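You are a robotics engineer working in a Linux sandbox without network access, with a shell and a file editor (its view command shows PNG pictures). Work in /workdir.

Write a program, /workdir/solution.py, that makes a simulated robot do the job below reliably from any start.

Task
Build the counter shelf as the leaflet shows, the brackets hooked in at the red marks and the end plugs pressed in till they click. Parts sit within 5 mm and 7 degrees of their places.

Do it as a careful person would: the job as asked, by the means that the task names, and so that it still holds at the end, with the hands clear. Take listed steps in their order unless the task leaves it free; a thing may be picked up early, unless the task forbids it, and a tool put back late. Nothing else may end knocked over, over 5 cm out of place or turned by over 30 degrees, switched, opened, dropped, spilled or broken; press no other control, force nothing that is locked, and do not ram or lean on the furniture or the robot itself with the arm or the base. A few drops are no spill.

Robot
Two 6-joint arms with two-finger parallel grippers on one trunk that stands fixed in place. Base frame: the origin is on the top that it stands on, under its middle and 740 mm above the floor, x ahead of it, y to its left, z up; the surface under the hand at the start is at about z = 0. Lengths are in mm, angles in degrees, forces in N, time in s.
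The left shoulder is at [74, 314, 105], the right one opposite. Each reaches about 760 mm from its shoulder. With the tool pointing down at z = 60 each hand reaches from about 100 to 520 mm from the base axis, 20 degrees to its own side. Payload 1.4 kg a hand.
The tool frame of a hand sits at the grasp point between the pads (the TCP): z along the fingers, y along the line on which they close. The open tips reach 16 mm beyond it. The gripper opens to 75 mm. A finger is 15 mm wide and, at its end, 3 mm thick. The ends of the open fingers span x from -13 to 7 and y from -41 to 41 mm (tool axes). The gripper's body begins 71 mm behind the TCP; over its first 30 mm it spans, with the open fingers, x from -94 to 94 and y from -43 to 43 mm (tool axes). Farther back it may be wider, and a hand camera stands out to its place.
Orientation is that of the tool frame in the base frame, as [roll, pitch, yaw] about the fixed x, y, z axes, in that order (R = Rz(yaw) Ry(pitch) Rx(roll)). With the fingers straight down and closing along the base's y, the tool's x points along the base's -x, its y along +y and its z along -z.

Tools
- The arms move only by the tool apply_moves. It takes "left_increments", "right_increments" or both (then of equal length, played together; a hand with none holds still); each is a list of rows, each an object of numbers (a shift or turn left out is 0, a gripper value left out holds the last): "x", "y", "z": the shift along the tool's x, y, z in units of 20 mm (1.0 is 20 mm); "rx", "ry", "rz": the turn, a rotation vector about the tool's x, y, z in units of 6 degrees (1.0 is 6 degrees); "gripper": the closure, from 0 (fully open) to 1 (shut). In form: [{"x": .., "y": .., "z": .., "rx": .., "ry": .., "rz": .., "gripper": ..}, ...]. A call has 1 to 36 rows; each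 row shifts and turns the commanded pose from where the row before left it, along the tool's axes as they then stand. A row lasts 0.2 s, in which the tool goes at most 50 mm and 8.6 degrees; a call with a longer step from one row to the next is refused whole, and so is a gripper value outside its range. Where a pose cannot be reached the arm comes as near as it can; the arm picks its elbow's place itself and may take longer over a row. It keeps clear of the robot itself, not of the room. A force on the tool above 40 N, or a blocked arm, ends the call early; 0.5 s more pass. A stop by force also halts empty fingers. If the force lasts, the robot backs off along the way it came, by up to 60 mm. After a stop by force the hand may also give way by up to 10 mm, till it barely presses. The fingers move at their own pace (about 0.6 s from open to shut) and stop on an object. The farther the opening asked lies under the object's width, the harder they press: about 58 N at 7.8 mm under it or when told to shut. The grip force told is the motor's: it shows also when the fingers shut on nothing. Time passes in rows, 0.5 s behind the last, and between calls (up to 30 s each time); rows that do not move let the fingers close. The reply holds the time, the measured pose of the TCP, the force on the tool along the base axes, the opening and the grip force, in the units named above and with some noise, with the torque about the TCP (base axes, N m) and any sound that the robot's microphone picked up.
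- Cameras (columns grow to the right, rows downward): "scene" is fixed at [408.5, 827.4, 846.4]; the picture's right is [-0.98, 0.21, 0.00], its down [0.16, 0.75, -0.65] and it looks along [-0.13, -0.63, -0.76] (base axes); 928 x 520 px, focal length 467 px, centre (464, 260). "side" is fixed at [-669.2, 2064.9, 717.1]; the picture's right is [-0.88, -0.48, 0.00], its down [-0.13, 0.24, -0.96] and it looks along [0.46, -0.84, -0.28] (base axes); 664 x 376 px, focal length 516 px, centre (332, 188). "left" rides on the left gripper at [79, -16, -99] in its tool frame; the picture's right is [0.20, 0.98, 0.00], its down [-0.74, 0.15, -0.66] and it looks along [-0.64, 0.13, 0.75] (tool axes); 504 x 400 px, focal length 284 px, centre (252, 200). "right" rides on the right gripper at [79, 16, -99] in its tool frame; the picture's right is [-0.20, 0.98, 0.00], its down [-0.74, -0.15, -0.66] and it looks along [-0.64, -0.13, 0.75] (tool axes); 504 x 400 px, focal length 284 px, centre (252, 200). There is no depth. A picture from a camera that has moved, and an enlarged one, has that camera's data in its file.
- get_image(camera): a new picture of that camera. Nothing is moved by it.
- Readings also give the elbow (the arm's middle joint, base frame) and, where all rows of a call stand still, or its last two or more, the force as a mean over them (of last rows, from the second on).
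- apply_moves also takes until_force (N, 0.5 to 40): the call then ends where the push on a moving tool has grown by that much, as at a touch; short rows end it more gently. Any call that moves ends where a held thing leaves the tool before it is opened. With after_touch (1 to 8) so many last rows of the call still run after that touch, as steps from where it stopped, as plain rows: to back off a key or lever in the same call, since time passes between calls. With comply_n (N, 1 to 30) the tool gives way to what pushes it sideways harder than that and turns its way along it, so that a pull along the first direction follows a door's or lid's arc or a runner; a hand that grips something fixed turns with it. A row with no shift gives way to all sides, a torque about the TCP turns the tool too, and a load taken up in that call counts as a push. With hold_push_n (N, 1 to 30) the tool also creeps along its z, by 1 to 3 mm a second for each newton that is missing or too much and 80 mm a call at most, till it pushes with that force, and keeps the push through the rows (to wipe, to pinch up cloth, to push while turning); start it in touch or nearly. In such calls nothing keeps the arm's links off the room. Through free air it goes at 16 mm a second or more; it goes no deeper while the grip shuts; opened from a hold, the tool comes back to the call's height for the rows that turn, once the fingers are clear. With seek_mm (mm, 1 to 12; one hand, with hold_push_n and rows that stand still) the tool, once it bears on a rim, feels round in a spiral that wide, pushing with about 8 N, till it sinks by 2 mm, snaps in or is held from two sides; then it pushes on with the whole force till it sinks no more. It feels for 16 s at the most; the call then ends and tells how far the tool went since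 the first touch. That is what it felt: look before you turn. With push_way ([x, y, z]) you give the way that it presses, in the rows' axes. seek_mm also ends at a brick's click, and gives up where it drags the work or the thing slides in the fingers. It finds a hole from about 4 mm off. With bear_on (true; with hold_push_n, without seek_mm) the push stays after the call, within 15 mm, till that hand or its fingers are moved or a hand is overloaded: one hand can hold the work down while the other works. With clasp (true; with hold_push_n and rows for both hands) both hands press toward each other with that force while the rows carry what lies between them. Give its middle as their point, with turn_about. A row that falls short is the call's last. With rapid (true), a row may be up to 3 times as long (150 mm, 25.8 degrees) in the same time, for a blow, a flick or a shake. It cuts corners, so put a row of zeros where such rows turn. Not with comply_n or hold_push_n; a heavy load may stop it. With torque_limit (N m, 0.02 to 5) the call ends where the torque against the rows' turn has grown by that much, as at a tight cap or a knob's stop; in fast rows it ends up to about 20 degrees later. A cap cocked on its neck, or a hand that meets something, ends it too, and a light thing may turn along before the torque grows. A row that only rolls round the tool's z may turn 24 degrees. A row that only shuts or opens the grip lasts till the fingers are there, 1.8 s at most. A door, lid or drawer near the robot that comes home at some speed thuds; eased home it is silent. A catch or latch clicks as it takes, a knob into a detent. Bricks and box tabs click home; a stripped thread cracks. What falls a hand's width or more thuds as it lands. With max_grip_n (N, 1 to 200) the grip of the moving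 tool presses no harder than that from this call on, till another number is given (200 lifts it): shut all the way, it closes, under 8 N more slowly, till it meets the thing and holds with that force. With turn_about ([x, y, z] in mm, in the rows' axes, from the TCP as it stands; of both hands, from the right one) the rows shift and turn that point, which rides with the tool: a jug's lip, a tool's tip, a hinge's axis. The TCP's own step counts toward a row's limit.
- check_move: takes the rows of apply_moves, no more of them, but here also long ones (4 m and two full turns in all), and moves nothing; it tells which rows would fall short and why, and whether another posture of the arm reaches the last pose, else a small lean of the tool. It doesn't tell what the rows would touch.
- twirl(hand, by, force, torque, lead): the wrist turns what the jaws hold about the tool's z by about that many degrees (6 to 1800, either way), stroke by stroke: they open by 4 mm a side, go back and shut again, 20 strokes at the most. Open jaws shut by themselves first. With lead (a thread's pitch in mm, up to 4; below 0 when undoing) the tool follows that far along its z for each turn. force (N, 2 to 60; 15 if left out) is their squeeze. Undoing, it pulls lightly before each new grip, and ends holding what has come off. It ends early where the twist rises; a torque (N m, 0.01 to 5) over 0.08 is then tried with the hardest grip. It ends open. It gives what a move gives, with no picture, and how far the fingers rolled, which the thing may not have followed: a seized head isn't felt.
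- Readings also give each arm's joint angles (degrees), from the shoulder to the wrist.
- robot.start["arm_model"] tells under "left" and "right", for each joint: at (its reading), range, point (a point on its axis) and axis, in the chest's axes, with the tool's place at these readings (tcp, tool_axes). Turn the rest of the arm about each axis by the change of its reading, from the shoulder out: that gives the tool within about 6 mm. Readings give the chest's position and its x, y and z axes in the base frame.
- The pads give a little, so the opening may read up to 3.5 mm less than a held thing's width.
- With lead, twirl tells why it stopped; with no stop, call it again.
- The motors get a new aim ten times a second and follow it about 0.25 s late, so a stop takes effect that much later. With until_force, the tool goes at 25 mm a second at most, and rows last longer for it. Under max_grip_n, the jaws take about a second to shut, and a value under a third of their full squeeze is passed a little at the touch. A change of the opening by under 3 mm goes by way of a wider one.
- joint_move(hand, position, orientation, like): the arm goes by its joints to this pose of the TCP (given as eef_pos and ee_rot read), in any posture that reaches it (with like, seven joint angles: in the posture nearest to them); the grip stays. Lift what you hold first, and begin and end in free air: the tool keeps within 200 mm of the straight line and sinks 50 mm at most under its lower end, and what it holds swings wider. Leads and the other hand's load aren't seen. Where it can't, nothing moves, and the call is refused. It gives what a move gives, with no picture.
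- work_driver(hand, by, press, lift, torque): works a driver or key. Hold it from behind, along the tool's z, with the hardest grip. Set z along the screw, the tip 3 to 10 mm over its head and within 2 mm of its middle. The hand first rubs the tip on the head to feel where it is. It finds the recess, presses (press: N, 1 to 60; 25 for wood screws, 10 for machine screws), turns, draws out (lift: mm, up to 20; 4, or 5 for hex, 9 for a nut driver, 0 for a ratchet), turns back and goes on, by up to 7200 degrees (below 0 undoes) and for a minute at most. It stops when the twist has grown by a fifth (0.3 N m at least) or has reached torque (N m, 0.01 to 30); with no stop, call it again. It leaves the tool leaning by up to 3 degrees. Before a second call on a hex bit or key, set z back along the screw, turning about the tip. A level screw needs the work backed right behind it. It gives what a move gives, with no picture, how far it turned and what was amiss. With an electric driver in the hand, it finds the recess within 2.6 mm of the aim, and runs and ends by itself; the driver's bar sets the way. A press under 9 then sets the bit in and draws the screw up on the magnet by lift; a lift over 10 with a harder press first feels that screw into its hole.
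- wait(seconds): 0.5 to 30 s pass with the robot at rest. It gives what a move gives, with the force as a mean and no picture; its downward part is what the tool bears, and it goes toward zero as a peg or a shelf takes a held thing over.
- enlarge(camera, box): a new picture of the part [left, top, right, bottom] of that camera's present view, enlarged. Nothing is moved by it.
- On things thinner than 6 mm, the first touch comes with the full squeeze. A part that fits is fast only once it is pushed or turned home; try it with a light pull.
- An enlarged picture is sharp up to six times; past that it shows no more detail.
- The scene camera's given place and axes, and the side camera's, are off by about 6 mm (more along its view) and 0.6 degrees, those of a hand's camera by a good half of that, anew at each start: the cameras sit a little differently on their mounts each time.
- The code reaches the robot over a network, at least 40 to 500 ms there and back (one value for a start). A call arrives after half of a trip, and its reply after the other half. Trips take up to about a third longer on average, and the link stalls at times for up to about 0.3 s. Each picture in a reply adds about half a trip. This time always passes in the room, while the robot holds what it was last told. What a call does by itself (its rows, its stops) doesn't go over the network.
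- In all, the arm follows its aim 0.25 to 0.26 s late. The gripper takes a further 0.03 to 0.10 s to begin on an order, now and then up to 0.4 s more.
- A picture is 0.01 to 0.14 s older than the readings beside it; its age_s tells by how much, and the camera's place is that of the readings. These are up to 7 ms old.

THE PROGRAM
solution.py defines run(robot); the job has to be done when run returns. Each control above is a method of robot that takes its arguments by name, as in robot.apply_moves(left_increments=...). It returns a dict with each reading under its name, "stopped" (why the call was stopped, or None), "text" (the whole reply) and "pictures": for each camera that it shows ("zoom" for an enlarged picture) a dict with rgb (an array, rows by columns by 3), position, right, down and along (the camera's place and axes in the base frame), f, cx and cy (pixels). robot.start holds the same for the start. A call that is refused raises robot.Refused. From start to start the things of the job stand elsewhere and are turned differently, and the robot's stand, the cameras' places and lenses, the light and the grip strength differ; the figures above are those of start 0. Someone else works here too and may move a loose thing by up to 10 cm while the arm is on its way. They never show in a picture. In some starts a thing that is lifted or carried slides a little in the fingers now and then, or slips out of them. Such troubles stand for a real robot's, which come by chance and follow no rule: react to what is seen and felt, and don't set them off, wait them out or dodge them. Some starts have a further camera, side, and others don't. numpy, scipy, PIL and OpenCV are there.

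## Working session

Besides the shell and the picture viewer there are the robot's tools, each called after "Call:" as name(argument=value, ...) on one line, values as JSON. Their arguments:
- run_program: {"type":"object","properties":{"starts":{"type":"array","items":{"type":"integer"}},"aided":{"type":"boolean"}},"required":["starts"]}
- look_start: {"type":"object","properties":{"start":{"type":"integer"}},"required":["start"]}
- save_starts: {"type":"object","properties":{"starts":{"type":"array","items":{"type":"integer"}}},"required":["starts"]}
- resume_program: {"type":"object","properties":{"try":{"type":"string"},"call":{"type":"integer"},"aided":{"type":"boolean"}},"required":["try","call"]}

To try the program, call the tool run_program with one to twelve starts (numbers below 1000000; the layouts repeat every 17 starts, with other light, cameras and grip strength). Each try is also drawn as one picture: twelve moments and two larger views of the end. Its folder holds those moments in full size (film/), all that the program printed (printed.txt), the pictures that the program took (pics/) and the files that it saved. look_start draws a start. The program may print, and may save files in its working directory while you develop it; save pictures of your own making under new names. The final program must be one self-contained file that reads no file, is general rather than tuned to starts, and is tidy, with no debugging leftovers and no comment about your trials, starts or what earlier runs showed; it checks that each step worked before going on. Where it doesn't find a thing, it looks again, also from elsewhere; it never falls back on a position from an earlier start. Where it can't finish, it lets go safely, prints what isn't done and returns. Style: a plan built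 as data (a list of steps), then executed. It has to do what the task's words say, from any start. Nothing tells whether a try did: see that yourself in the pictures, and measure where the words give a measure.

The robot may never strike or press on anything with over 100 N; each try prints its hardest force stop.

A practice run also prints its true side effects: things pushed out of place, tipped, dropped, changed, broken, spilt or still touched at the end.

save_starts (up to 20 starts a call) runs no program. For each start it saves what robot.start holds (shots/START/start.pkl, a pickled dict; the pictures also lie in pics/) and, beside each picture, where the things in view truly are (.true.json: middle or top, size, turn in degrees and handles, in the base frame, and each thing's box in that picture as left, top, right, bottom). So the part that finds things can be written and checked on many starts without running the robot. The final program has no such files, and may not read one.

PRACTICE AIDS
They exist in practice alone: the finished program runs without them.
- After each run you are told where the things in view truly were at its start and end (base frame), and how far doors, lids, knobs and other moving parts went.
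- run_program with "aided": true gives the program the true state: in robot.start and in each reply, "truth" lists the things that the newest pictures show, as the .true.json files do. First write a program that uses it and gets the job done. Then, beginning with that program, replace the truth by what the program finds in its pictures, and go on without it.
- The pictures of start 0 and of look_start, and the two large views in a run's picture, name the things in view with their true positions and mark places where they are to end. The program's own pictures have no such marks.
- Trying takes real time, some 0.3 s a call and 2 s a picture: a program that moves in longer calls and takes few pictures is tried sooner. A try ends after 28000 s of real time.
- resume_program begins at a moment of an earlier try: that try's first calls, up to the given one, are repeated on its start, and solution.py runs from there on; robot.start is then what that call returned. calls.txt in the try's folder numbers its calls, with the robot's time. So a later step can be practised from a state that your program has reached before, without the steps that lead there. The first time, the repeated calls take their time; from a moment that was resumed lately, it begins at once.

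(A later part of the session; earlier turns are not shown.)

```bash
cd /workdir; cat src/c_parts.py src/h_grasps.py
```

```text
# ---------------------------------------------------------------------------
# The kit. In the finished shelf x runs along it, y to its back and z up
# ---------------------------------------------------------------------------

SOCKET_X, SOCKET_Y, PLINTH_TOP = 120.0, 55.0, 17.5
PEG_X, HOLE_Y, BOARD = 85.0, -38.0, 9.2


def plinth_shape():
    pieces, marks = [(box(170, 85, (0, PLINTH_TOP)), WOOD, 1)], []
    for x in (-SOCKET_X, SOCKET_X):
        socket = layers((18.5, 15.35, PLINTH_TOP), (18.5, 15.35, 66.1), (17.4, 14.25, 68.6))
        pieces.append((socket + (x, SOCKET_Y, 0), GREY, 0))
        marks.append((patch(14.4, 11.4, (68.6, 68.6)) + (x, SOCKET_Y, 0), (0, 0, 1), None))
    return Shape(pieces, marks)


def upright_shape():
    """Its origin is the middle of its foot."""
    marks = [(patch(10.6, 7.6, (280, 280)), (0, 0, 1), None)]
    for s in (-1, 1):
        marks += [(patch((3.3 * s, 7.7 * s), (-10, -10), (z, z + 18)), (0, -1, 0), None) for z in range(62, 223, 32)]
        for z in (62, 190):
            marks += [(patch((8.1 * s, 13.1 * s), (-10, -10), (z, z + 50)), (0, -1, 0), RED),
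                      (patch((13.1 * s, 13.1 * s), (-10, 4), (z, z + 50)), (s, 0, 0), RED)]
    return Shape([(layers((11.5, 8.5, 0), (13.1, 10, 3), (13.1, 10, 280)), GREY, 0)], marks)


def bracket_shape():
    """Its origin is the top of its heel."""
    pieces = [(prism((-6.8, 6.8), [(0, 0), (0, -48), (-12, -48), (-106, -14), (-106, 0)]), GREY, 0),
              (box(6.8, (-106, -100), (0, 6)), GREY, 0)]
    hook = [(3.7, -2), (8, -2), (9.5, -3.5), (9.5, -12.4), (8, -13.9), (5.2, -13.9), (3.7, -12.4)]
    for z, x in itertools.product((0, -32), ((4.2, 6.8), (-6.8, -4.2))):
        pieces += [(box(x, (0, 3.7), (z - 8, z - 2)), GREY, 0), (prism(x, hook) + (0, 0, z), GREY, 0)]
    return Shape(pieces)


def board_shape():
    """Its origin is the middle of its underside."""
    pieces, marks = [(box(160, 48, (0, BOARD)), WOOD, 0.5)], []
    for s in (-1, 1):
        pieces.append((layers((4, (-28, 30), 0), (2, (-26, 28), -6)) + (106 * s, 0, 0), WOOD, 0))
        marks += [(ring(PEG_X * s, HOLE_Y, z, 4.2), (0, 0, z - 5), None) for z in (0, BOARD)]
    return Shape(pieces, marks)


def rail_shape():
    """Its origin is the middle of its underside."""
    pieces = [(box(120, 6, (0, 20)), GREEN, 1)]
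    for x in (-PEG_X, PEG_X):
        pieces += [(np.vstack([ring(x, 0, 0, 3.2, 6), ring(x, 0, -4.5, 3.2, 6)]), GREEN, 0),
                   (np.vstack([ring(x, 0, -4.5, 3.2, 6), ring(x, 0, -8, 1.5, 6)]), GREEN, 0)]
    return Shape(pieces)


def plug_shape():
    """Its origin is the middle of its head's underside."""
    return Shape([(box(12.9, 9.9, (0, 14)), GREY, 1.5), (layers((9.5, 6.5, 0), (9.5, 6.5, -8), (8.3, 5.3, -10)), GREY, 0)])


def tray_shape(side):
    """Its y runs away from the robot; side is 1 for the left tray and -1 for the right one."""
    boxes = [box(110, 170, (0, 8))]
    for s in (-1, 1):
        boxes += [box((107 * s, 110 * s), 170, (8, 15)), box(107, (167 * s, 170 * s), (8, 15)),
                  box((25 + 3.6 * s, 25 + 7.4 * s), (-80, 120), (8, 18)), box((-95, -61), (95 * s, 105 * s), (8, 18)),
                  box((78 + 5.5 * s, 78 + 9.3 * s), 60, (8, 30))]
        boxes += [box((-25 + 7.2 * s, -25 + 11 * s), (y - 53, y - 23), (8, 28)) for y in (0, 155)]
    boxes += [box((-34, -16), (y - 136, y - 124), (8, 41)) for y in (0, 155)]
    return Shape([(corners * (-side, 1, 1), GREY, 0.7) for corners in boxes])


def leaflet_shape():
    return Shape([(prism((-210, 210), [(-96.5, 0), (96.5, 0), (39, 265), (37, 265)]), GREY, 0)])


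SHAPES = {"plinth": plinth_shape(), "upright": upright_shape(), "bracket": bracket_shape(), "board": board_shape(),
          "rail": rail_shape(), "plug": plug_shape(), "left tray": tray_shape(1), "right tray": tray_shape(-1),
          "leaflet": leaflet_shape()}


FIXTURES = ("plinth", "left tray", "right tray", "leaflet")


def grid(*ranges):
    return np.array(list(itertools.product(*map(np.atleast_1d, ranges))), float)


# weight: N; grips: (axis to close along, width, points for the pads); flats: (way to close along, width, middle) for
# pinching it where it lies flat; turns: about z, those that leave it the same; keys: the points that must line up, to
# within slack; way: its offsets from its place, from free air on, each with the push (N) at its end and how near to it
# the keys must come; caught: from this near to its place it would drag the shelf along if pulled out
Part = collections.namedtuple("Part", "weight grips flats turns keys slack way caught", defaults=[(), (0,), None, None, None, 0])
PARTS = {
    "plinth": Part(7, [(axis, width, grid((-SOCKET_X, SOCKET_X), SOCKET_Y, 52)) for axis, width in ((0, 37), (1, 30.7))]),
    "upright": Part(2.2, [(0, 26.2, grid(0, 0, range(80, 221, 20))), (1, 20, grid(0, 0, range(80, 221, 35)))], (), (0,),
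                    grid((-13, 13), 0, (0, 30)), (1.5, 1.5, 7),
                    [((0, 0, 62), 0, 0), ((0, 0, 38), (0, 0, -0.5), 8), ((0, 0, 0), (0, 0, -4), 3.5)], 36),
    "bracket": Part(0.7, [(0, 13.6, grid(0, range(-96, -5, 10), (-6, -13))), (2, 48, grid((-7, 0, 7), (-7, -4), -24))],
                    [((0, 0.17, 0.98), 52.3 + 0.362 * y, (0, y, -26.2 - 0.181 * y)) for y in range(-90, -19, 10)], (0,),
                    grid(0, 9, (-8, -40)), (0.7, 3, 1.8),
                    [((0, -15, 9), 0, 0), ((0, 0, 9), (0, 1, 0), 4), ((0, 0, 0), (0, 0.5, -4), 3)]),
    "board": Part(1.8, [(2, BOARD, np.vstack([grid(range(-75, 76, 25), (-34, -24, 24, 34), 4.6), grid((-145, 145), (-34, -15, 10), 4.6)]))], (), (0,),
                  grid((-120, 120), (-48, 48), 0), (2.5, 3, 5),
                  [((0, -7, 17), 0, 0), ((0, 0, 15), (0, 1.3, 0), 7), ((0, 0, 0), (0, 1.2, -2.5), 3.8)]),
    "rail": Part(0.5, [(1, 12, grid(range(-60, 61, 20), 0, (12, 15))), (2, 20, grid(range(-50, 51, 25), (-7, 0, 7), 10))],
                 [((0, 0, 1), 20, (x, 0, 10)) for x in (-55, 0, 55)], (0, 180),
                 grid((-PEG_X, PEG_X), 0, -8), (1.3, 1.3, 3.5),
                 [((0, 0, 14), 0, 0), ((0, 0, 0), (0, 0, -3), 2.5)]),
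    "plug": Part(0.1, [(0, 25.8, grid(0, (-3, 0, 3), (9, 12, 15))), (1, 19.8, grid((-4, 0, 4), 0, (9, 12, 15))),
                       (0, 19, grid(0, 0, -13)), (1, 13, grid(0, 0, -13))], (), (0, 180),
                 grid((-8, 8), 0, -10), (1.1, 1.1, 3),
                 [((0, 0, 15), 0, 0), ((0, 0, 2), (0, 0, -2), 4)]),
}
# ---------------------------------------------------------------------------
# Grasps: how a part can be held, and which holds suit a place
# ---------------------------------------------------------------------------

SPARE, BACK, LIFT = 18.0, 34.0, 40.0    # the extra opening, and how far the hand stands off and lifts
# pose: the tool in the part's frame; firmness: up to 1; rough: whether the pads may be askew to the part
Grasp = collections.namedtuple("Grasp", "pose width firmness rough", defaults=[1, False])


def flush_grasps(kind):
    """The holds with both pads flat on the part."""
    shape = SHAPES[kind]
    pad = grid(range(-29, 8, 2), 1, range(-15, 16, 2))
    pad = pad[TIPS[1].depth(pad) < 0]
    body = np.vstack([shell(PALM), grouped(np.array([[79, 0, -100, 30.0], [-44, 0, -120, 35]]))])
    for axis, width, points in PARTS[kind].grips:
        closing, across = np.eye(3)[axis], np.eye(3)[(axis + 1) % 3]
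        G = np.array([frame(point, rot(angle * closing) @ across, flip * closing) @ shift(z=-6)
                      for point in points for angle in range(0, 360, 5 if shape.radius < 30 else 10) for flip in (1, -1)])
        fingers = np.vstack([moved(shift(y=s * (width / 2 + 1.5)), shell(TIPS[s]))[0] for s in (-1, 1)])
        for T in G[(clearance(body, G, shape.planes) > 6) & (clearance(fingers, G, shape.planes) > 0.5)]:
            spots = [apply(T, pad * (1, s * (width / 2 - 0.7), 1)) for s in (-1, 1)]
            spots = min((p[shape.depth(p) < 0] for p in spots), key=len)
            if len(spots) >= 12:
                lever = norm(np.cross(spots.mean(0) - shape.centre, closing))
                yield T, width, min(1, len(spots) / 80) ** 0.5 - lever * PARTS[kind].weight / 400, False


def rough_grasps(kind, up):
    """Pinches on a part that lies flat. The pads may be askew to it, so it settles between them as it will."""
    half = (SHAPES[kind].corners @ up).max()
    for (axis, width, middle), flip, twist, lean, rock in itertools.product(
            PARTS[kind].flats, (1, -1), (0, -12, 12), range(-45, 46, 15), range(-24, 25, 8)):
        T = frame(middle, -up, rot(twist * up) @ np.multiply(flip, axis)) @ turn(x=rock) @ turn(y=lean) @ shift(z=-12)
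        lowest = (apply(T, grid((-7, 7), (-width / 2 - SPARE / 2 - 3, width / 2 + SPARE / 2 + 3), 16)) @ up).min()
        overlap = 2 * half * np.cos(np.radians(rock)) - 1 - width * np.sin(np.radians(abs(rock)))
        if overlap > 2.5:
            yield shift(*up * (4 - half - lowest)) @ T, width, overlap / 12 - 1.2 - (abs(lean) + 2 * abs(twist)) / 200, True


@functools.cache
def grasps(kind, up=None):
    """The holds on a kind of part, as arrays; with the rough ones if it lies flat with this direction of its own up."""
    return Grasp(*map(np.array, zip(*flush_grasps(kind), *(rough_grasps(kind, np.array(up)) if up else ()))))


def holds_on(part):
    thin = np.ptp(part.shape.corners, axis=0).argmin()
    flat = PARTS[part.name].flats and abs(part.pose[2, thin]) > 0.85 and part.parent is None
    return grasps(part.name, tuple(np.sign(part.pose[2, thin]) * np.eye(3)[thin])) if flat else grasps(part.name)


def some(holds, index):
    return Grasp(*(values[index] for values in holds))


def ease(arm, holds, stations, blockers):
    """For each hold, how easy the hardest station is, from 0 (impossible) to 1.

    A station is (the part's pose, the extra opening, how far the hand stands back).
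    """
    q = np.array([arm.posture(T @ holds.pose @ shift(z=-back)) for T, _, back in stations])
    slack = arm.leeway(q).min(0)
    room = np.where(slack > 2.5, 25.0, 0)
    for postures, (_, spare, back) in zip(q, stations):
        for width in np.unique(holds.width):
            part = np.nonzero((room > 1) & (holds.width == width))[0]
            if len(part):
                here = arm.room(postures[part], blockers, min(75, width + spare))
                room[part] = np.minimum(room[part], here - (2 if back == BACK else 0))
    easy = 0.65 * np.minimum(1, np.sqrt(abs(room) / 12)) + 0.35 * np.minimum(1, slack / 14)
    return np.where(room > 1, easy * np.minimum(1, slack / 8), 0)


def stretch(arm, tools):
    """What it costs to have the hand far out, or close to the other shoulder."""
    out = norm(tools[..., :2, 3] - arm.shoulder[:2, 3])
    near = norm(tools[..., :3, 3] - 166 * tools[..., :3, 2] - arm.other.shoulder[:3, 3])
    return np.clip((out - 480) / 100, 0, 1.5) + np.clip((290 - near) / 80, 0, 2)


def grip_stations(T, spare=SPARE):
    return [(T, spare, back) for back in (0, BACK / 2, BACK)]


def way_in(kind, place):
    """The part's poses on its way to its place."""
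    return [place @ shift(*offset) for offset, _, _ in PARTS[kind].way]


def lift_stations(T, spare=SPARE):
    return grip_stations(T, spare) + [(shift(z=LIFT) @ T, 0, 0)]


def pick_ease(arm, holds, part):
    """For each hold: how easy it is to take, the tool's pose for that in the part's frame, and the extra opening.

    In a tight place the fingers open less, or come askew and let the part turn as they shut.
    """
    blockers = arm.world.blockers(arm, [part, *arm.other.bodies])
    best, entries, spares = np.zeros(len(holds.pose)), holds.pose.copy(), np.full(len(holds.pose), SPARE)
    hinges = unit(np.cross(part.pose[2, :3], holds.pose[:, :3, 1]))
    for tilt, spare in ((0, SPARE), (0, 11), (10, 14), (-10, 14), (20, 16), (-20, 16), (30, SPARE), (-30, SPARE)):
        if best.max() < 0.6 and (not tilt or PARTS[part.name].weight < 1):
            poses = spun(holds.pose, np.c_[0 * hinges, tilt * hinges], np.zeros(3))
            easy = ease(arm, holds._replace(pose=poses), lift_stations(part.pose, spare), blockers)
            easy *= (1 - abs(tilt) / 50 - (SPARE - spare) / 50) * ~(holds.rough & bool(tilt))
            better = easy > best
            best[better], entries[better], spares[better] = easy[better], poses[better], spare
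    return best, entries, spares


def place_ease(arm, holds, kind, place, without=()):
    """For each of the part's equal turns, and each hold."""
    blockers = arm.world.blockers(arm, [*without, *arm.other.bodies])
    places = [place @ turn(z=angle) for angle in PARTS[kind].turns]
    return np.array([ease(arm, holds, [(W, 0, 0) for W in way_in(kind, T)] + grip_stations(T), blockers) for T in places]) * ~holds.rough


def cost_of(easy):
    return np.where(easy > 0, 1 - easy, np.inf)


def cheapest(costs, count):
    """The indices of a varied lot of low costs."""
    order = np.argsort(costs + 0.35 * RANDOM.random(len(costs)))
    return order[np.isfinite(costs[order])][:count]


class Meetings:
    """Ways to pass a part from hand to hand in the air."""

    def __init__(self, world, part, holds):
        self.world, self.part, self.holds = world, part, holds
        self.blockers = solids([world.table, world.room, world.guard] + [b for b in world.things if b is not part])
        T = frame(RANDOM.uniform((120, -220, 170), (400, 220, 440), (5000, 3)), *RANDOM.standard_normal((2, 5000, 3)))
        T = T @ shift(*-part.centre)
        self.places = T[clearance(shell(part.shape), T, self.blockers, 60) > 55][:2000]

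    def reach(self, arm, index):
        return np.array([arm.leeway(arm.posture(self.places @ G)) for G in self.holds.pose[index]])

    def rate(self, arm, own, others):
        """For the arm's holds against the other arm's: how well the two go together, from 0 to 1."""
        holds, common = self.holds, (self.reach(arm, own) > 10) * 1.0 @ (self.reach(arm.other, others) > 10).T
        room = np.zeros(common.shape)
        for row, k in enumerate(own):
            hand = solids(arm.hand_at(holds.pose[k], holds.width[k] + SPARE) + arm.hand_at(holds.pose[k], holds.width[k])[2:])
            for width in np.unique(holds.width[others]):
                alike = (common[row] > 1) & (holds.width[others] == width)
                balls, G = arm.other.hand_balls(width + SPARE), holds.pose[others[alike]]
                room[row, alike] = clearance(balls, G, hand)
        return np.where(room > 7, 0.7 * np.sqrt(abs(room) / 25) + 0.3 * np.minimum(1, common / 25), 0)

    def place(self, arm, own, other):
        """Where the part can be while the arm and the other one have these holds, or None."""
        pair, holds = ((arm, own), (arm.other, other)), self.holds
        slack = np.minimum(*(self.reach(a, [k])[0] for a, k in pair))
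        for T in self.places[cheapest(cost_of((slack > 7) * np.minimum(slack / 25, 1)) + self.places[:, 2, 3] / 500, 25)]:
            postures = [a.posture(np.array([T @ holds.pose[k] @ shift(z=-b) for b in (0, BACK / 2, BACK, BACK + 15)])) for a, k in pair]
            if all(a.leeway(q).min() > 4 and a.room(q, self.blockers, holds.width[k] + SPARE).min() > 22
                   and a.apart(q, a.other.ghost(p[0], holds.width[j]), holds.width[k] + SPARE).min() > 6
                   and a.room(q, solids([Body("part", self.part.shape, T)]), hand=False).min() > 15
                   for (a, k), (_, j), q, p in zip(pair, pair[::-1], postures, postures[::-1])):
                return T


# A leg of a part's journey: the arm takes it with a grasp, where it lies (at is None), from the other hand, or after
# it has been put down; entry and spare: the tool's pose and the extra opening before the fingers shut
Leg = collections.namedtuple("Leg", "arm grasp entry spare at rests", defaults=[SPARE, None, False])


class Journey:
    """Finds the best way to bring a part to a place: directly, by putting it down once, or from hand to hand."""

    def __init__(self, world, part, place):
        self.world, self.part, self.place = world, part, place
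        holds, holder = holds_on(part), world.holder(part)
        if holder:
            own = (inv(part.local), holder.gap + 0.5, 1, holder.rough)
            holds = Grasp(*(np.concatenate([[value], rest]) for value, rest in zip(own, holds)))
        self.holds, self.starts, self.ends, self.turns, self.entries = holds, {}, {}, {}, {}
        for arm in world.arms:
            if holder:
                self.starts[arm] = cost_of((np.arange(len(holds.pose)) == 0) * (arm is holder))
                self.entries[arm] = holds.pose, 0 * holds.width + SPARE
            else:
                taking, entries, spares = pick_ease(arm, holds, part)
                askew = norm(rotvec(np.linalg.solve(entries, holds.pose)))
                self.starts[arm] = cost_of(taking) + self.drawbacks(arm, part.pose) + askew / 25
                self.entries[arm] = entries, spares
            turns = np.array(PARTS[part.name].turns)
            costs = 1.5 * cost_of(place_ease(arm, holds, part.name, place, [part])) + [self.drawbacks(arm, place @ turn(z=a)) for a in turns]
            self.ends[arm], self.turns[arm] = costs.min(0), turns[costs.argmin(0)]

    def drawbacks(self, arm, T):
        """What each hold costs on the part at a pose; more if it is like one with which this step went wrong."""
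        holds, mishaps = self.holds, [leg.grasp.pose for leg in self.world.mishaps if leg.arm is arm]
        blame = sum(0.2 + 0.7 * np.exp(-(abs(holds.pose - G) * (1, 1, 1, 0.02)).sum((1, 2)) ** 2) for G in mishaps)
        return 0.7 * (1 - holds.firmness) + stretch(arm, T @ holds.pose) + blame + 0.08 * RANDOM.random(len(holds.pose))

    def meetings(self):
        return Meetings(self.world, self.part, self.holds)

    def direct(self, arm):
        cost = self.starts[arm] + self.ends[arm]
        yield cost.min(), [(arm, cost.argmin())]

    def by_table(self, arm):
        """Only a plug stands well on the table."""
        first = cheapest(self.starts[arm], 12)
        if self.part.name != "plug" or not len(first):
            return
        places = np.array([shift(x, y, 10) @ turn(z=a) for x, y, a in RANDOM.uniform((120, -450, 0), (420, 450, 360), (700, 3))])
        others = solids([self.world.room] + [b for b in self.world.things if b is not self.part])
        places = places[clearance(shell(self.part.shape), places, others, 30) > 28]

        def there(hand, index, costs):
            holds = some(self.holds, np.tile(index, len(places)))
            holds = holds._replace(pose=np.repeat(places, len(index), 0) @ holds.pose)
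            easy = ease(hand, holds, lift_stations(np.eye(4)), self.world.blockers(hand, [self.part, *hand.other.bodies]))
            return (cost_of(easy) + stretch(hand, holds.pose)).reshape(len(places), -1) + costs[index]

        before = there(arm, first, self.starts[arm])
        for taker in self.world.arms:
            last = cheapest(self.ends[taker] + cost_of(self.holds.pose[:, 2, 2] < -0.55), 16)
            if len(last):
                after = there(taker, last, self.ends[taker])
                k = (before.min(1) + after.min(1)).argmin()
                yield before[k].min() + after[k].min() + 0.3, [(arm, first[before[k].argmin()]), (taker, last[after[k].argmin()], places[k], True)]

    def across(self, arm):
        first, last = cheapest(self.starts[arm], 30), cheapest(self.ends[arm.other], 50)
        if len(first) and len(last):
            cost = self.starts[arm][first, None] + self.ends[arm.other][last] + cost_of(self.meetings.rate(arm, first, last)) + 1
            for i, j in zip(*np.unravel_index(cheapest(cost.ravel(), 12), cost.shape)):
                at = self.meetings.place(arm, first[i], last[j])
                if at is not None:
                    yield cost[i, j], [(arm, first[i]), (arm.other, last[j], at)]
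                    return

    def there_and_back(self, arm):
        first, last = cheapest(self.starts[arm], 20), cheapest(self.ends[arm], 20)
        if len(first) and len(last):
            weakness = 0.5 * (1 - self.holds.firmness) + cost_of(~self.holds.rough)
            middle = cheapest(0.6 * weakness, 200)
            before, after = (cost_of(self.meetings.rate(arm, own, middle)) + costs[own, None]
                             for own, costs in ((first, self.starts[arm]), (last, self.ends[arm])))
            cost = before.min(0) + after.min(0) + weakness[middle] + 2
            for m in cheapest(cost, 12):
                i, j = first[before[:, m].argmin()], last[after[:, m].argmin()]
                at = [self.meetings.place(arm, k, middle[m]) for k in (i, j)]
                if at[0] is not None and at[1] is not None:
                    yield cost[m], [(arm, i), (arm.other, middle[m], at[0]), (arm, j, at[1])]
                    return

    def best(self):
        """Its cost (infinite if there is none), its legs, and the place in the turn that suits."""
        cost, legs = np.inf, None
        for way, enough in ((self.direct, 1.4), (self.by_table, 1.8), (self.across, 2.9), (self.there_and_back, np.inf)):
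            cost, legs = min([(cost, legs)] + [found for arm in self.world.arms for found in way(arm)], key=lambda f: f[0])
            if cost < enough:
                (arm, k), *later = legs
                plan = [Leg(arm, some(self.holds, k), *(values[k] for values in self.entries[arm]))]
                for arm, k, *rest in later:
                    plan.append(Leg(arm, some(self.holds, k), self.holds.pose[k], SPARE, *rest))
                return cost, plan, self.place @ turn(z=self.turns[arm][k])
        return cost, None, None
```

```bash
cd /workdir; cat src/i_skills.py
```

```text
# ---------------------------------------------------------------------------
# Handling the parts
# ---------------------------------------------------------------------------

def note(*words):
    pass


def park(arm):
    if arm.sweep(arm.q, arm.rest) > 40:
        arm.go(arm.rest)


def approach(arm, T):
    """Moves coarsely to near a pose; the other arm makes way if it must."""
    goal = arm.posture(arm.stand_off(T))
    if not arm.other.shut and arm.room(goal, solids(arm.other.bodies), load=arm.load(), enough=70)[0] < 65:
        park(arm.other)
        goal = arm.posture(arm.stand_off(T))
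    try:
        arm.go(goal)
    except Failed:
        if arm.other.shut or arm.other.sweep(arm.other.q, arm.other.rest) < 40:
            raise
        park(arm.other)
        arm.go(goal)


def reach_for(leg, part):
    """Brings the open fingers round a part, by sight."""
    arm, world = leg.arm, leg.arm.world
    arm.set_gap(leg.grasp.width + leg.spare)
    approach(arm, part.pose @ leg.entry @ shift(z=-BACK))
    world.unsettle(part, 2)
    for attempt in range(3):
        if part not in world.look(arm, [part]):
            raise Lost(part)
        miss = difference(part.pose @ leg.entry @ shift(z=8 - BACK), arm.hand.pose)
        note("pre", miss)
        if attempt and norm(miss[:3]) < min(5, 0.28 * leg.spare):
            break
        arm.hover(part.pose @ leg.entry @ shift(z=8 - BACK), pace=4)
    for attempt in range(3):
        miss = arm.hover(part.pose @ leg.entry)
        note("at", miss)
        if norm(miss[:3]) < 2.2 + 0.5 * attempt:
            break


def shut_on(leg, part):
    arm, grasp = leg.arm, leg.grasp
    if grasp.rough:
        arm.set_gap(grasp.width + 9)
        note("low", arm.glide(part.pose @ leg.entry @ shift(z=6), push=(0, 0, -1.5), strength=2, fade=6), arm.force)
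    arm.set_gap(0)
    note("gap", arm.gap, grasp.width)
    if not -4 - 4 * grasp.rough < arm.gap - grasp.width < 2.5 + 8 * grasp.rough:
        arm.set_gap(grasp.width + leg.spare)
        let_go(arm)
        raise Lost(part)


def grip(leg, part):
    """Takes hold of a part. It then lies flat between the pads, about where it was."""
    arm, grasp, belief = leg.arm, leg.grasp, leg.arm.world.belief
    shut_on(leg, part)
    off = inv(part.pose @ leg.entry) @ arm.hand.pose
    belief.attach(part, arm.hand)
    part.local = inv(grasp.pose @ shift(off[0, 3], 0, off[2, 3]) @ turn(y=rotvec(off)[1]))
    spread = np.array((3, 2, 3, 9, 5, 8) if grasp.rough else (1.5, 0.2, 1.5, 0.3, 1.5, 0.3))
    belief.loosen(part, spread * (1 + norm(rotvec(inv(leg.entry) @ grasp.pose)) / 15), arm.hand.pose, keep=0)
    arm.held, arm.rough = part, bool(grasp.rough)


def let_go(arm):
    arm.held = None
    if arm.shut:
        arm.set_gap(arm.gap + SPARE)
    for back in (BACK, BACK - 7, BACK - 14):
        with contextlib.suppress(Barred):
            note("back", back, arm.glide(arm.hand.pose @ shift(z=-back), pace=4, strength=2, fade=4))
            break


def check_hold(arm):
    """Sees how the part lies in the fingers now."""
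    arm.world.unsettle(arm.held, 3)
    before = arm.held.local
    arm.world.look(arm, [arm.held])
    note("slid", difference(inv(before), inv(arm.held.local)))


def pick(leg, part):
    arm = leg.arm
    reach_for(leg, part)
    grip(leg, part)
    note("lift", arm.glide(shift(z=LIFT) @ arm.hand.pose, pace=4, strength=2.2, fade=4))
    check_hold(arm)


def put_down(arm, T):
    part, belief = arm.held, arm.world.belief
    approach(arm, shift(z=15) @ T @ inv(part.local))
    check_hold(arm)
    arm.hover(shift(z=10) @ T @ inv(part.local))
    note("down", arm.glide(shift(z=-2) @ T @ inv(part.local), push=(0, 0, -1), pace=2))
    belief.attach(part, None)
    part.pose = shift(*part.pose[:2, 3] - T[:2, 3]) @ T
    belief.loosen(part, (3, 3, 0.5, 0.5, 0.5, 3), upright_axes(part), keep=0)
    let_go(arm)
    arm.world.look(arm, [part])


def set_aside(arm):
    """Lays the part in a hand on a free spot of the table, as flat as the hand allows."""
    part, world, count = arm.held, arm.world, 4000
    lying = np.array(rests(part.name))[RANDOM.integers(part.name != "plug" and part.name != "board", len(rests(part.name)), count)]
    askew = RANDOM.standard_normal((count, 2)) * RANDOM.choice((0, 10, 40), (count, 1))
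    x, y, yaw = RANDOM.uniform((130, -560, 0), (480, 560, 360), (count, 3)).T
    places = spun(spun(lying, np.column_stack([x, y, 0 * x, askew, 0 * x]), part.centre), np.outer(yaw, np.eye(6)[5]), part.centre)
    places[:, 2, 3] = -(places[:, 2, :3] @ part.shape.corners.T).min(1)
    room = clearance(shell(part.shape), places, solids([world.room] + [b for b in world.things if b is not part]), 40.0)
    holds = Grasp(places @ inv(part.local), np.full(count, arm.gap))
    easy = ease(arm, holds, lift_stations(np.eye(4)), world.blockers(arm, arm.other.bodies)) * (room > 15)
    if not easy.any():
        raise Failed(f"no room to put the {part.name} down")
    put_down(arm, places[np.where(easy > 0, 0.3 * easy + room / 80 - norm(askew) / 20, -99).argmax()])


def hand_over(leg, part):
    taker, giver = leg.arm, leg.arm.other
    approach(giver, leg.at @ inv(part.local))
    check_hold(giver)
    note("offer", giver.hover(leg.at @ inv(part.local), pace=5, fade=6))
    reach_for(leg, part)
    grip(leg, part)
    giver.held = None
    taker.world.play({arm: arm.aim(arm.q)[None] for arm in (taker, giver)}, rapid=True)
    let_go(giver)
    check_hold(taker)
    park(giver)


def take(leg, part):
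    """Does one leg of a journey. Gives whether the part then lies in the hand as planned."""
    note("leg", leg.arm.name, leg.grasp.pose[:3, 3], leg.grasp.pose[:3, 2], leg.grasp.pose[:3, 0], leg.grasp.width, leg.grasp.firmness, leg.spare, norm(rotvec(inv(leg.entry) @ leg.grasp.pose)))
    if leg.rests:
        put_down(leg.arm.world.holder(part), leg.at)
    if leg.at is not None and not leg.rests:
        hand_over(leg, part)
    elif not leg.arm.held:
        pick(leg, part)
    off = difference(inv(part.local), leg.grasp.pose)
    return norm(off[:3]) < 5 and norm(off[3:]) < 4


def site(step, supports):
    """Where a step's part belongs, from the parts that bear it."""
    T = supports[0].pose
    if len(supports) == 2:
        U = supports[1].pose
        up = T[:3, 2] + U[:3, 2]
        along = unit(U[:3, 3] - T[:3, 3])
        T = frame((T[:3, 3] + U[:3, 3]) / 2, up - (up @ along) * along, np.cross(up, along))
    return T @ shift(*step.offset)


def bearer(supports):
    """The part that a fitted one goes along with."""
    return supports[0].chain()[0 if len(supports) == 1 else -1]


def is_seated(part, place):
    spec = PARTS[part.name]
    points = np.vstack([spec.keys, part.centre])
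    return any(abs(apply(inv(place @ turn(z=angle)) @ part.pose, points) - points).max() < 4.8 for angle in spec.turns)


class Fitting:
    """Puts the part in a hand into its place, watched by all cameras that see it."""

    def __init__(self, arm, step, supports, place):
        self.arm, self.world, self.part, self.step, self.supports = arm, arm.world, arm.held, step, supports
        self.spec, self.turn = PARTS[step.kind], turn(z=180 * ((inv(site(step, supports)) @ place)[0, 0] < 0))
        self.eyes = [arm, arm.world]

    def goal(self, stage):
        return site(self.step, self.supports) @ self.turn @ shift(*self.spec.way[stage][0]) if stage is not None \
            else site(self.step, self.supports) @ self.turn

    def tool(self, stage):
        return self.goal(stage) @ inv(self.part.local)

    def miss(self, stage):
        """How far the key points are from a stage of the way, along the part's axes."""
        return abs(apply(inv(self.goal(stage)) @ self.part.pose, self.spec.keys) - self.spec.keys).max(0)

    def spots(self):
        return apply(self.goal(None), self.step.spots)

    def look(self):
        bodies = [self.part, *self.supports]
        return [b for eye in self.eyes for b in self.world.look(eye, bodies, self.spots())]

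    def doubt(self):
        """How unsure the key points are, each against the nearest part that is to bear it."""
        keys = self.spec.keys
        nearest = np.argmin([norm(apply(self.part.pose, keys) - b.middle) for b in self.supports], 0)
        return np.max([self.world.belief.spreads(self.part, self.supports[k], keys[nearest == k]) for k in set(nearest)], 0)

    def call_watcher(self):
        """Brings the other hand's camera to where it sees most."""
        arm, watcher, world = self.arm, self.arm.other, self.world
        ghosts = [b for k in range(len(self.spec.way)) for b in arm.ghost(arm.posture(self.tool(k)))] if arm.held else []
        ghosts += arm.ghost(arm.posture(self.tool(None) @ shift(z=-BACK)), 75) if arm.held else []
        if world.send_to(watcher, world.vantages(watcher, self.spots(), [self.part, *self.supports], ghosts)):
            self.eyes = [watcher, arm, world]
        note("watcher", watcher in self.eyes)

    def line_up(self, offset):
        for attempt in range(7):
            self.arm.hover(self.goal(0) @ shift(*offset) @ inv(self.part.local), fade=10 if attempt < 3 else 16)
            if attempt < 2 or attempt % 2:
                self.look()
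            miss = abs(apply(inv(self.goal(0) @ shift(*offset)) @ self.part.pose, self.spec.keys) - self.spec.keys).max(0)
            note("miss", miss, "doubt", self.doubt())
            if (miss < np.array(self.spec.slack) * (1 + 0.1 * attempt)).all():
                return

    def back_out(self, stage):
        for back in range(stage - 1, -1, -1):
            self.arm.glide(self.tool(back), pace=2, strength=2.3, fade=5)

    def caught(self):
        return self.miss(None).max() < self.spec.caught

    def push_in(self):
        """Follows the way. Where it is held up, it comes back out and gives False."""
        for stage, (_, push, near) in list(enumerate(self.spec.way))[-1 if self.caught() else 1:]:
            with contextlib.suppress(Failed):
                self.arm.glide(self.tool(stage), push=self.goal(None)[:3, :3] @ push, pace=2, strength=2.3, fade=7)
            self.world.unsettle(self.part, 1)
            self.look()
            note("stage", stage, self.miss(stage), self.arm.force)
            if self.miss(stage).max() > near and not self.world.clicked and not self.caught():
                self.back_out(stage)
                return False
        return True

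    def release(self):
        """Lets go, and gives whether the part then sits in its place."""
        world, part = self.world, self.part
        world.belief.attach(part, bearer(self.supports))
        held = part.local
        let_go(self.arm)
        for again in (False, True):
            if again:
                self.call_watcher()
            part.local = held
            away = difference(part.pose, self.goal(None), part.centre)[:3]
            part.pose = blend(part.pose, self.goal(None), 0.5)
            world.belief.loosen(part, (1 + again, (1 + again) * 60 / (40 + part.shape.radius)), keep=0)
            world.belief.loosen(part, (0, 0, 0.4 * norm(away), 0, 0, 0))
            seen = self.look()
            note("final", self.miss(None), difference(part.pose, self.goal(None)), part in seen)
            if part in seen and is_seated(part, self.goal(None)):
                return True
        world.belief.attach(part, None)
        if part not in seen:
            raise Lost(part)
        return False

    def press(self):
        """Presses on the part's top with shut fingers, ever harder till it has clicked."""
        arm, world, up = self.arm, self.world, self.goal(None)[:3, 2]
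        arm.set_gap(0)
        arm.shut = False
        tip = min(grid((-6, 6), 0, 15), key=lambda point: arm.hand.pose[:3, :3] @ point @ up)
        T = shift(*apply(self.part.pose, (0, 0, 14)) - apply(arm.hand.pose, tip)) @ arm.hand.pose
        arm.hover(shift(*9 * up) @ T)
        arm.glide(shift(*-2 * up) @ T, push=-2 * up, pace=2, strength=2, fade=4)
        q, sideways = arm.q, np.zeros(3)
        for force in (6, 10, 14, 18, 22, 26):
            if force < 15 or not world.clicked:
                world.play({arm: np.linspace(joints(arm.command), arm.aim(q, -force * up - sideways) + arm.bias, 5)[1:]}, rapid=True)
                sideways += 0.5 * ((arm.force @ up) * up - arm.force)
                note("press", force, arm.force, world.clicked)
        world.play({arm: np.linspace(joints(arm.command), arm.aim(q), 8)[1:]}, rapid=True)
        arm.glide(shift(*9 * up) @ T @ shift(z=-20), pace=4, strength=2, fade=4)
        return world.clicked

    def prepare(self, attempt):
        """Lines the part up before its place, with more care at each attempt."""
        for body in [self.part, self.supports[0].chain()[-1]] if attempt else self.supports:
            self.world.unsettle(body, 0.7 + min(attempt, 2))
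        self.look()
        note("first", self.miss(0), "doubt", self.doubt())
        if attempt or (self.doubt() > 0.4 * np.array(self.spec.slack)).any():
            self.call_watcher()
            self.look()
        self.line_up(RANDOM.standard_normal(3) * np.minimum(self.spec.slack, 1.5) * 0.25 * max(0, attempt - 1))

    def run(self):
        arm, part = self.arm, self.part
        self.world.clicked = False
        approach(arm, self.tool(0))
        check_hold(arm)
        for attempt in range(4):
            if not self.caught():
                self.prepare(attempt)
            if self.push_in():
                again = Leg(arm, Grasp(inv(part.local), arm.gap + 0.5), inv(part.local))
                if self.release():
                    return
                reach_for(again, part)
                grip(again, part)
                if not self.caught():
                    self.back_out(len(self.spec.way))
        raise Failed(f"the {self.step.name} doesn't go in")
```

```bash
cd /workdir; cat src/k_plan.py src/g_world.py
```

```text
# ---------------------------------------------------------------------------
# The plan
# ---------------------------------------------------------------------------

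def in_the_way(world, part):
    """Whether a long part lies so close to another loose one that it had better go first."""
    others = [b for b in world.things if b.name in ("bracket", "board", "rail") and b.name != part.name and not world.is_built(b)]
    return part.name in ("board", "rail") and bool(others) and clearance(shell(part.shape), part.pose, solids(others), 30.0)[0] < 26


def choose(world, step, place, built):
    """The loose part that is best brought to a place, and its journey."""
    world.set_wall()
    parts = [b for b in world.find(step.kind) if b not in built.values()]
    parts = [b for b in parts if world.holder(b)] or parts
    best = (np.inf,)
    for margin in (11, 5, 0):
        world.set_guard(margin)
        for part in sorted(parts, key=lambda b: norm(b.middle - place[:3, 3]) - 1000 * in_the_way(world, b)):
            if best[0] > 1:
                cost, legs, turned = Journey(world, part, place).best()
                note(part.middle, cost, [leg.arm.name for leg in legs or []])
                best = min(best, (cost - 1.5 * in_the_way(world, part), part, legs, turned), key=lambda b: b[0])
        if best[0] < np.inf:
            return best[1:]
    raise Lost(*[b for b in parts if not world.holder(b)])


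def fit_part(world, step, built):
    """Brings a part to its place and puts it in, unless one sits there already."""
    supports = [built[name] for name in step.on]
    place = site(step, supports)
    for part in world.find(step.kind):
        if not world.holder(part) and is_seated(part, place):
            world.belief.attach(part, bearer(supports))
            built[step.name] = part
            return
    part, legs, place = choose(world, step, place, built)
    try:
        for leg in legs:
            if not take(leg, part):
                return
        fitting = Fitting(leg.arm, step, supports, place)
        fitting.run()
    except (Failed, Lost):
        world.mishaps.append(leg)
        raise
    built[step.name] = part
    if step.kind == "plug" and not any(fitting.press() for _ in range(3)):
        print(f"The {step.name} is in, but no click was heard.")
    for arm in (leg.arm.other, leg.arm):
        park(arm)


# on: the steps whose parts bear this one; offset: its place from them; spots: what to watch, from its place
Step = collections.namedtuple("Step", "name action kind on offset spots", defaults=[(), None, None])
FOOT, HOOKS, STEM = grid(0, 0, 56), grid(0, -5, -15), grid(0, 0, 5)
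ENDS, PEGS = grid((-SOCKET_X, SOCKET_X), -10, 5), grid((-PEG_X, PEG_X), 0, 4)
PLAN = [
    Step("plinth", set_plinth, "plinth"),
    Step("left upright", fit_part, "upright", ["plinth"], (-SOCKET_X, SOCKET_Y, PLINTH_TOP), FOOT),
    Step("right upright", fit_part, "upright", ["plinth"], (SOCKET_X, SOCKET_Y, PLINTH_TOP), FOOT),
    Step("lower left bracket", fit_part, "bracket", ["left upright"], (0, -10, 102), HOOKS),
    Step("lower right bracket", fit_part, "bracket", ["right upright"], (0, -10, 102), HOOKS),
    Step("lower board", fit_part, "board", ["lower left bracket", "lower right bracket"], (0, -50, 0), ENDS),
    Step("lower rail", fit_part, "rail", ["lower board"], (0, HOLE_Y, BOARD), PEGS),
    Step("upper left bracket", fit_part, "bracket", ["left upright"], (0, -10, 230), HOOKS),
    Step("upper right bracket", fit_part, "bracket", ["right upright"], (0, -10, 230), HOOKS),
    Step("upper board", fit_part, "board", ["upper left bracket", "upper right bracket"], (0, -50, 0), ENDS),
    Step("upper rail", fit_part, "rail", ["upper board"], (0, HOLE_Y, BOARD), PEGS),
    Step("left plug", fit_part, "plug", ["left upright"], (0, 0, 280), STEM),
    Step("right plug", fit_part, "plug", ["right upright"], (0, 0, 280), STEM),
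]
ATTEMPTS, FAILURES = 20, 9


def get_ready(world):
    """Lifts the hands clear, and finds how their cameras sit."""
    for arm in world.arms:
        world.play({arm: arm.paced([arm.q, arm.posture(shift(z=45) @ arm.hand.pose)])})
        found = world.find_fingers(arm)
        park(arm)
        arm.realign()
        if not found:
            world.find_fingers(arm)


def recover(world, lost=(), clear=()):
    """After a mishap: puts down held parts of the kinds to clear, takes free hands away, and gives the parts to seek."""
    lost = list(lost)

    def attempt(action, *arguments):
        try:
            action(*arguments)
        except Failed:
            pass
        except Lost as loss:
            lost.extend(loss.args)

    attempt(lambda: world.call("wait", seconds=0.5))
    for arm in world.arms:
        if arm.held and arm.held.name in clear:
            lost.append(arm.held)
            attempt(set_aside, arm)
    for arm in world.arms:
        if arm.shut and not arm.held:
            attempt(let_go, arm)
    lost = [b for b in world.things if b in lost and not world.holder(b) and not world.is_built(b)]
    for arm in world.arms * 2:
        if not arm.held:
            attempt(park, arm)
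    fixtures = [b for b in world.things if b.name in FIXTURES[:3] and b not in lost]
    for eye in (world, *world.arms):
        attempt(world.look, eye, fixtures)
    for part in lost:
        if part in world.things:
            world.remove(part)
    return lost


def do_step(world, step, built):
    """Tries a step till it is done. Gives whether it is."""
    lost, failures, world.mishaps = [], 0, []
    for attempt in range(ATTEMPTS):
        note("=====", step.name, attempt)
        try:
            if lost or all(b in built.values() for b in world.find(step.kind)):
                Survey(world, lost).complete()
                lost = []
                for arm in world.arms:
                    park(arm)
            if all(b in built.values() for b in world.find(step.kind)):
                raise Failed(f"no {step.kind} is to be seen")
            step.action(world, step, built)
        except (Failed, Lost) as failure:
            note("FAILED", failure)
            failures += 1
            lost = recover(world, failure.args if isinstance(failure, Lost) else (), ("upright", "rail", "plug") * (failures % 4 == 0))
        if step.name in built or failures == FAILURES:
            break
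    return step.name in built


def run(robot):
    world, built = World(robot), {}
    try:
        get_ready(world)
        all(do_step(world, step, built) for step in PLAN)
    except Failed as failure:
        print("Stopped:", failure)
    finally:
        recover(world, clear=PARTS)
        undone = [step.name for step in PLAN if step.name not in built]
        print("Not done: " + ", ".join(undone) + "." if undone else "The shelf is built.")
# ---------------------------------------------------------------------------
# The world: the robot, the things around it, and looking at them
# ---------------------------------------------------------------------------

def upright_axes(body):
    """The base frame's axes at a body's middle."""
    return shift(*body.middle)


def trunk(margin):
    return [rod_piece((0, 0, 80), (-130, 0, 500), 30 + margin), (np.vstack([ring(0, 0, z, 53 + margin) for z in (0, 72 + margin)]), GREY, 0)]


class World:
    def __init__(self, robot):
        self.robot, self.belief, self.things, self.mishaps, self.clicked = robot, Belief(), [], [], False
        self.arms = [Arm(self, "left", 1), Arm(self, "right", -1)]
        self.camera = Body("scene", None, camera_pose(robot.start["pictures"]["scene"]))
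        self.lens = Lens(robot.start["pictures"]["scene"], self.camera)
        self.belief.loosen(self.camera, (6, 6, 10, 0.6, 0.6, 0.6))
        self.first_doubt = self.belief.cov.copy()
        plates = [(box((22, 98), (y - 102, y + 102), (0, 4)), GREY, 0) for y in (-300, 300)]
        self.table = Body("table", Shape([(box((-150, 900), 1200, (-40, 0)), WOOD, 0), *plates]))
        self.plates = Body("plates", Shape(plates))
        self.set_guard(11)
        self.furnish(560, box((190, 900), 1200, (0, 105)), layers(((350, 900), (-280, 420), 0), ((485, 900), (-280, 420), 275)))

    def furnish(self, wall, *unexplored):
        self.room = Body("room", Shape([(corners, GREY, 0) for corners in (box((wall, wall + 80), 1200, (0, 900)), *unexplored)] + trunk(0)))

    def set_guard(self, margin):
        """The robot wants some room round its trunk."""
        self.guard = Body("guard", Shape(trunk(margin)))

    def set_wall(self):
        """The wall stands just behind the trays and the leaflet."""
        behind = {"left tray": 255, "right tray": 255, "leaflet": 125}
        self.furnish(np.median([b.middle[0] + behind[b.name] for b in self.things if b.name in behind]))

    def add(self, kind, T, spread, parent=None):
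        body = Body(kind, SHAPES[kind], T, parent)
        self.things.append(body)
        self.belief.loosen(body, spread, upright_axes(body))
        return body

    def find(self, kind):
        return [b for b in self.things if b.name == kind]

    def remove(self, body):
        self.belief.forget(body)
        self.things.remove(body)

    def holder(self, body):
        return next((arm for arm in self.arms if arm.held is body), None)

    def is_built(self, body):
        """Whether it bears another part, or is borne by one."""
        return body.parent in self.things or any(b.parent is body for b in self.things)

    def blockers(self, arm, without=()):
        """All that an arm must keep clear of."""
        things = [b for b in self.things if b is not arm.held]
        links = solids([b for b in arm.other.links if b not in without]) - (0, 0, 0, 10)
        return np.vstack([links, solids([b for b in [self.table, self.room, self.guard, *things, *arm.other.bodies[:4]] if b not in without])])

    def call(self, name, **arguments):
        """Calls the robot and takes in its reply."""
        try:
            reply = getattr(self.robot, name)(**arguments)
        except self.robot.Refused as refusal:
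            raise Barred(f"{name} was refused: {refusal}") from refusal
        self.text = reply["text"]
        for sound in re.findall("snap|click|pop", self.text.partition("heard:")[2]):
            self.clicked = sound != "pop"
        for arm in self.arms if "left_eef_pos" in reply else ():
            before = arm.motors
            arm.read(reply)
            if arm.name + "_increments" in arguments or arm.sweep(arm.motors, before) > 3:
                arm.stirred(before)
            if reply["stopped"]:
                arm.command = arm.reading
            arm.adrift |= bool(reply["stopped"]) or arm.name + " hand out of reach" in self.text
        for arm in self.arms:
            if arm.held and arm.empty():
                part, arm.held = arm.held, None
                self.belief.attach(part, None)
                raise Lost(part)
        return reply

    def send(self, name, aims, **options):
        """A call with rows that command motor angles."""
        commands = {arm: arm.command for arm in aims}
        rows = {arm.name + "_increments": arm.rows(a) for arm, a in aims.items()}
        try:
            return self.call(name, **rows, **options)
        except Barred:
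            name = None
            raise
        finally:
            for arm in aims if name != "apply_moves" else ():
                arm.command = commands[arm]

    def play(self, aims, **options):
        """Commands the motors of one arm or both, row by row."""
        if not all(np.isfinite(a).all() for a in aims.values()):
            raise Barred("out of reach")
        first = 2 + int(max(abs(a[0] - arm.commanded).max() for arm, a in aims.items()) / (7 if options.get("rapid") else 2.5))
        aims = {arm: np.vstack([np.linspace(arm.commanded, a[0], first)[1:-1], a]) for arm, a in aims.items()}
        count = max(len(a) for a in aims.values())
        shares = np.linspace(0, 1, min(count, 30) + 1)[1:]
        self.send("check_move", {arm: a[np.round(shares * (len(a) - 1)).astype(int)] for arm, a in aims.items()})
        if "fall short" in self.text:
            raise Barred(self.text)
        for rows in np.array_split(np.arange(count), (count + 35) // 36):
            stopped = self.send("apply_moves", {arm: a[np.minimum(rows, len(a) - 1)] for arm, a in aims.items()}, **options)["stopped"]
            if stopped:
                raise Failed(stopped)

    def scenery(self, eye):
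        """What can hide things from a camera; eye is an arm or the world itself."""
        robot = [b for arm in self.arms for b in arm.bodies if arm is not eye or b is not arm.wrist]
        return [*self.things, *robot, self.plates]

    def view(self, eye, spot=None, width=None):
        """A new picture, or one enlarged to show a width (mm) around a spot."""
        name = eye.camera.name
        if spot is None:
            return View(self.call("get_image", camera=name)["pictures"][name], eye.camera)
        (pixel,), (depth,) = eye.lens.project([spot])
        size = eye.lens.size * np.clip(width * eye.lens.f / depth / eye.lens.size[1], 0.2, 0.8)
        corner = np.clip(pixel - size / 2, 0, eye.lens.size - size)
        zoom = self.call("enlarge", camera=name, box=[int(v) for v in (*corner, *(corner + size))])
        return View(zoom["pictures"]["zoom"], eye.camera)

    def digest(self, eye, view, wanted=()):
        """Fits what is known to a view, with a wider search for wanted things. Gives the things that it bears out."""
        belief, scene = self.belief, self.scenery(eye)
        shown = [b for b in self.things if b.name != "leaflet" and view.shows(view.project(apply(b.pose, b.shape.point[::5]))[0], -30).any()]
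        for body in shown:
            belief.loosen(body, (0.06, 0.03))
        doubts = {b: belief.doubt(b, None if b.parent is None else b.parent) for b in shown}
        known = [b for b in shown if doubts[b] < 2.5 + min(doubts.values())]
        outlines = belief.fit(view, known, scene)
        outlines += [o for body in shown if body not in known for o in belief.fit(view, [body], scene, 0.5, 3)]
        seen = {o.body: support([o]) for o in outlines}
        for root in dict.fromkeys(b.chain()[-1] if self.is_built(b) else b for b in wanted):
            group = [b for b in shown if root in b.chain()]
            for size in (3, 8, 20) if root.name in FIXTURES else (3, 8):
                before = np.mean([seen.get(b, 0) for b in group]) if root in group else 1
                if before < (0.35 if root.name in FIXTURES else 0.75):
                    start = belief.snapshot()
                    self.unsettle(root, size)
                    found = {o.body: support([o]) for o in belief.fit(view, group, scene, 0.55, 12 if root.name in FIXTURES else 3)}
                    if sum(found.values()) / len(group) > before + (0.25 if root.name in FIXTURES else 0.08):
                        note("re-found", root.name, size, before, *found.values())
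                        seen.update(found)
                    else:
                        belief.restore(start)
        return list(seen)

    def unsettle(self, body, size):
        """Allows for a thing having moved by about this many mm."""
        arm = self.holder(body)
        if arm:
            self.belief.loosen(body, size * np.array([1, 0.5, 1, 1.2, 1.2, 1.2] if arm.rough else [1, 0.05, 1, 0.1, 1.2, 0.1]), arm.hand.pose)
        elif body.parent is None:
            tilt = 0.01 if body.name in FIXTURES else 0.2
            self.belief.loosen(body, size * np.array([1, 1, tilt, tilt, tilt, 40 / (20 + body.shape.radius)]), upright_axes(body))
        else:
            self.belief.loosen(body, (0.6 * size, 30 * size / (20 + body.shape.radius)))

    def look(self, eye, wanted=(), spots=(), width=90):
        """Looks with a camera, and closer at some spots. Gives the things that it saw."""
        seen = self.digest(eye, self.view(eye), wanted) if eye is not self or not len(spots) else []
        blockers = screens([b for b in self.scenery(eye) if b not in wanted])
        for spot in spots:
            if eye.lens.shows(eye.lens.project([spot])[0])[0] and not hidden(eye.camera.pose[:3, 3], spot[None], blockers, 25)[0]:
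                unsure = [b for b in wanted if self.holder(b) or not (b in seen or eye is self or self.is_built(b))]
                seen += self.digest(eye, self.view(eye, spot, width), unsure)
        return seen

    def find_fingers(self, arm):
        """Finds how the hand's camera sits, from where it sees the fingertips."""
        tips = [Body("tip", TIPS[s], shift(y=s * arm.gap / 2), arm.hand) for s in (-1, 1)]
        view = self.view(arm, apply(arm.hand.pose, (-5, 0, 0)), 100)
        return len(self.belief.fit(view, tips, tips, 0.5)) == 2

    def viewpoints(self, arm, targets, span, rise, ghosts=(), count=40):
        """Free postures in which the arm's camera looks at one of the targets; rise favours those from above."""
        found, others = np.zeros((0, 6)), solids([*arm.other.bodies, *ghosts])
        for spare in (15, 10, 5, 0, -6):
            way = unit(RANDOM.standard_normal((6000, 3)) + (0, 0, rise * (0.5 + spare / 30)))
            eyes = targets[RANDOM.integers(len(targets), size=6000)] + way * RANDOM.uniform(span[0], span[1] + 150 - 10 * spare, (6000, 1))
            q = arm.posture(frame(eyes, -way, RANDOM.standard_normal((6000, 3))) @ turn(x=-17) @ inv(arm.camera.local))
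            q = q[(arm.leeway(q) > 3) & (eyes[:, 2] > 60)][:400]
            q = q[arm.room(q, self.blockers(arm), enough=45) > 24 + spare] if len(q) else q
            q = q[arm.room(q, others, enough=65) > 42 + spare] if len(q) else q
            found = np.vstack([found, q])[:count]
            if len(found) > count / 2:
                break
        return found

    def previews(self, arm, q):
        """For each posture, the lens and what would screen its view."""
        lens, others = copy.copy(arm.lens), screens([b for b in self.scenery(arm) if b not in arm.bodies])
        for T in arm.base.pose @ tool_pose(q):
            lens.camera, hand = Body("camera", None, T @ arm.camera.local), arm.hand_at(T, arm.gap)
            yield lens, [np.vstack(pair) for pair in zip(others, screens(hand[:1] + hand[2:]))]

    def lookouts(self, arm, points, worth):
        """Postures from which the arm's camera sees most of some points, with what that is worth, the best first."""
        q = self.viewpoints(arm, points[RANDOM.choice(len(points), 500, p=worth / worth.sum())], (230, 450), 1.8, count=70)
        q = q[arm.height(q, None) > 105] if len(q) else q
        values = np.array([lens.sight(points, hiding) @ worth for lens, hiding in self.previews(arm, q)]) / (1 + arm.sweep(q, arm.q) / 6000)
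        return [(values[k], arm, q[k]) for k in np.argsort(-values)[:3]]

    def vantages(self, arm, spots, bodies, ghosts=()):
        """Postures from which the arm's camera tells where the bodies are at some spots, the best first."""
        q, costs = self.viewpoints(arm, np.vstack([spots, np.mean(spots, 0)]), (130, 330), 0.5, ghosts), []
        for lens, hiding in self.previews(arm, q):
            cost = 0.0
            for body in bodies:
                at_spot = screws(shift(*min(spots, key=lambda s: norm(s - body.middle))))
                info = at_spot.T @ Outline(lens, body, hiding, 120).evidence()[0] @ at_spot
                spread = np.diag(np.linalg.inv(info + np.eye(6) / 4))
                cost += spread[:3].sum() + 0.5 * spread[3:].sum()
            costs.append(cost)
        return q[np.argsort(np.array(costs) * (1 + arm.sweep(q, arm.q) / 3000))][:3]

    def send_to(self, arm, postures):
        """Moves an arm to the first of some postures that it can get to. Gives whether there was one."""
        for q in postures:
            with contextlib.suppress(Failed):
                arm.go(q)
                return True
        return False
```

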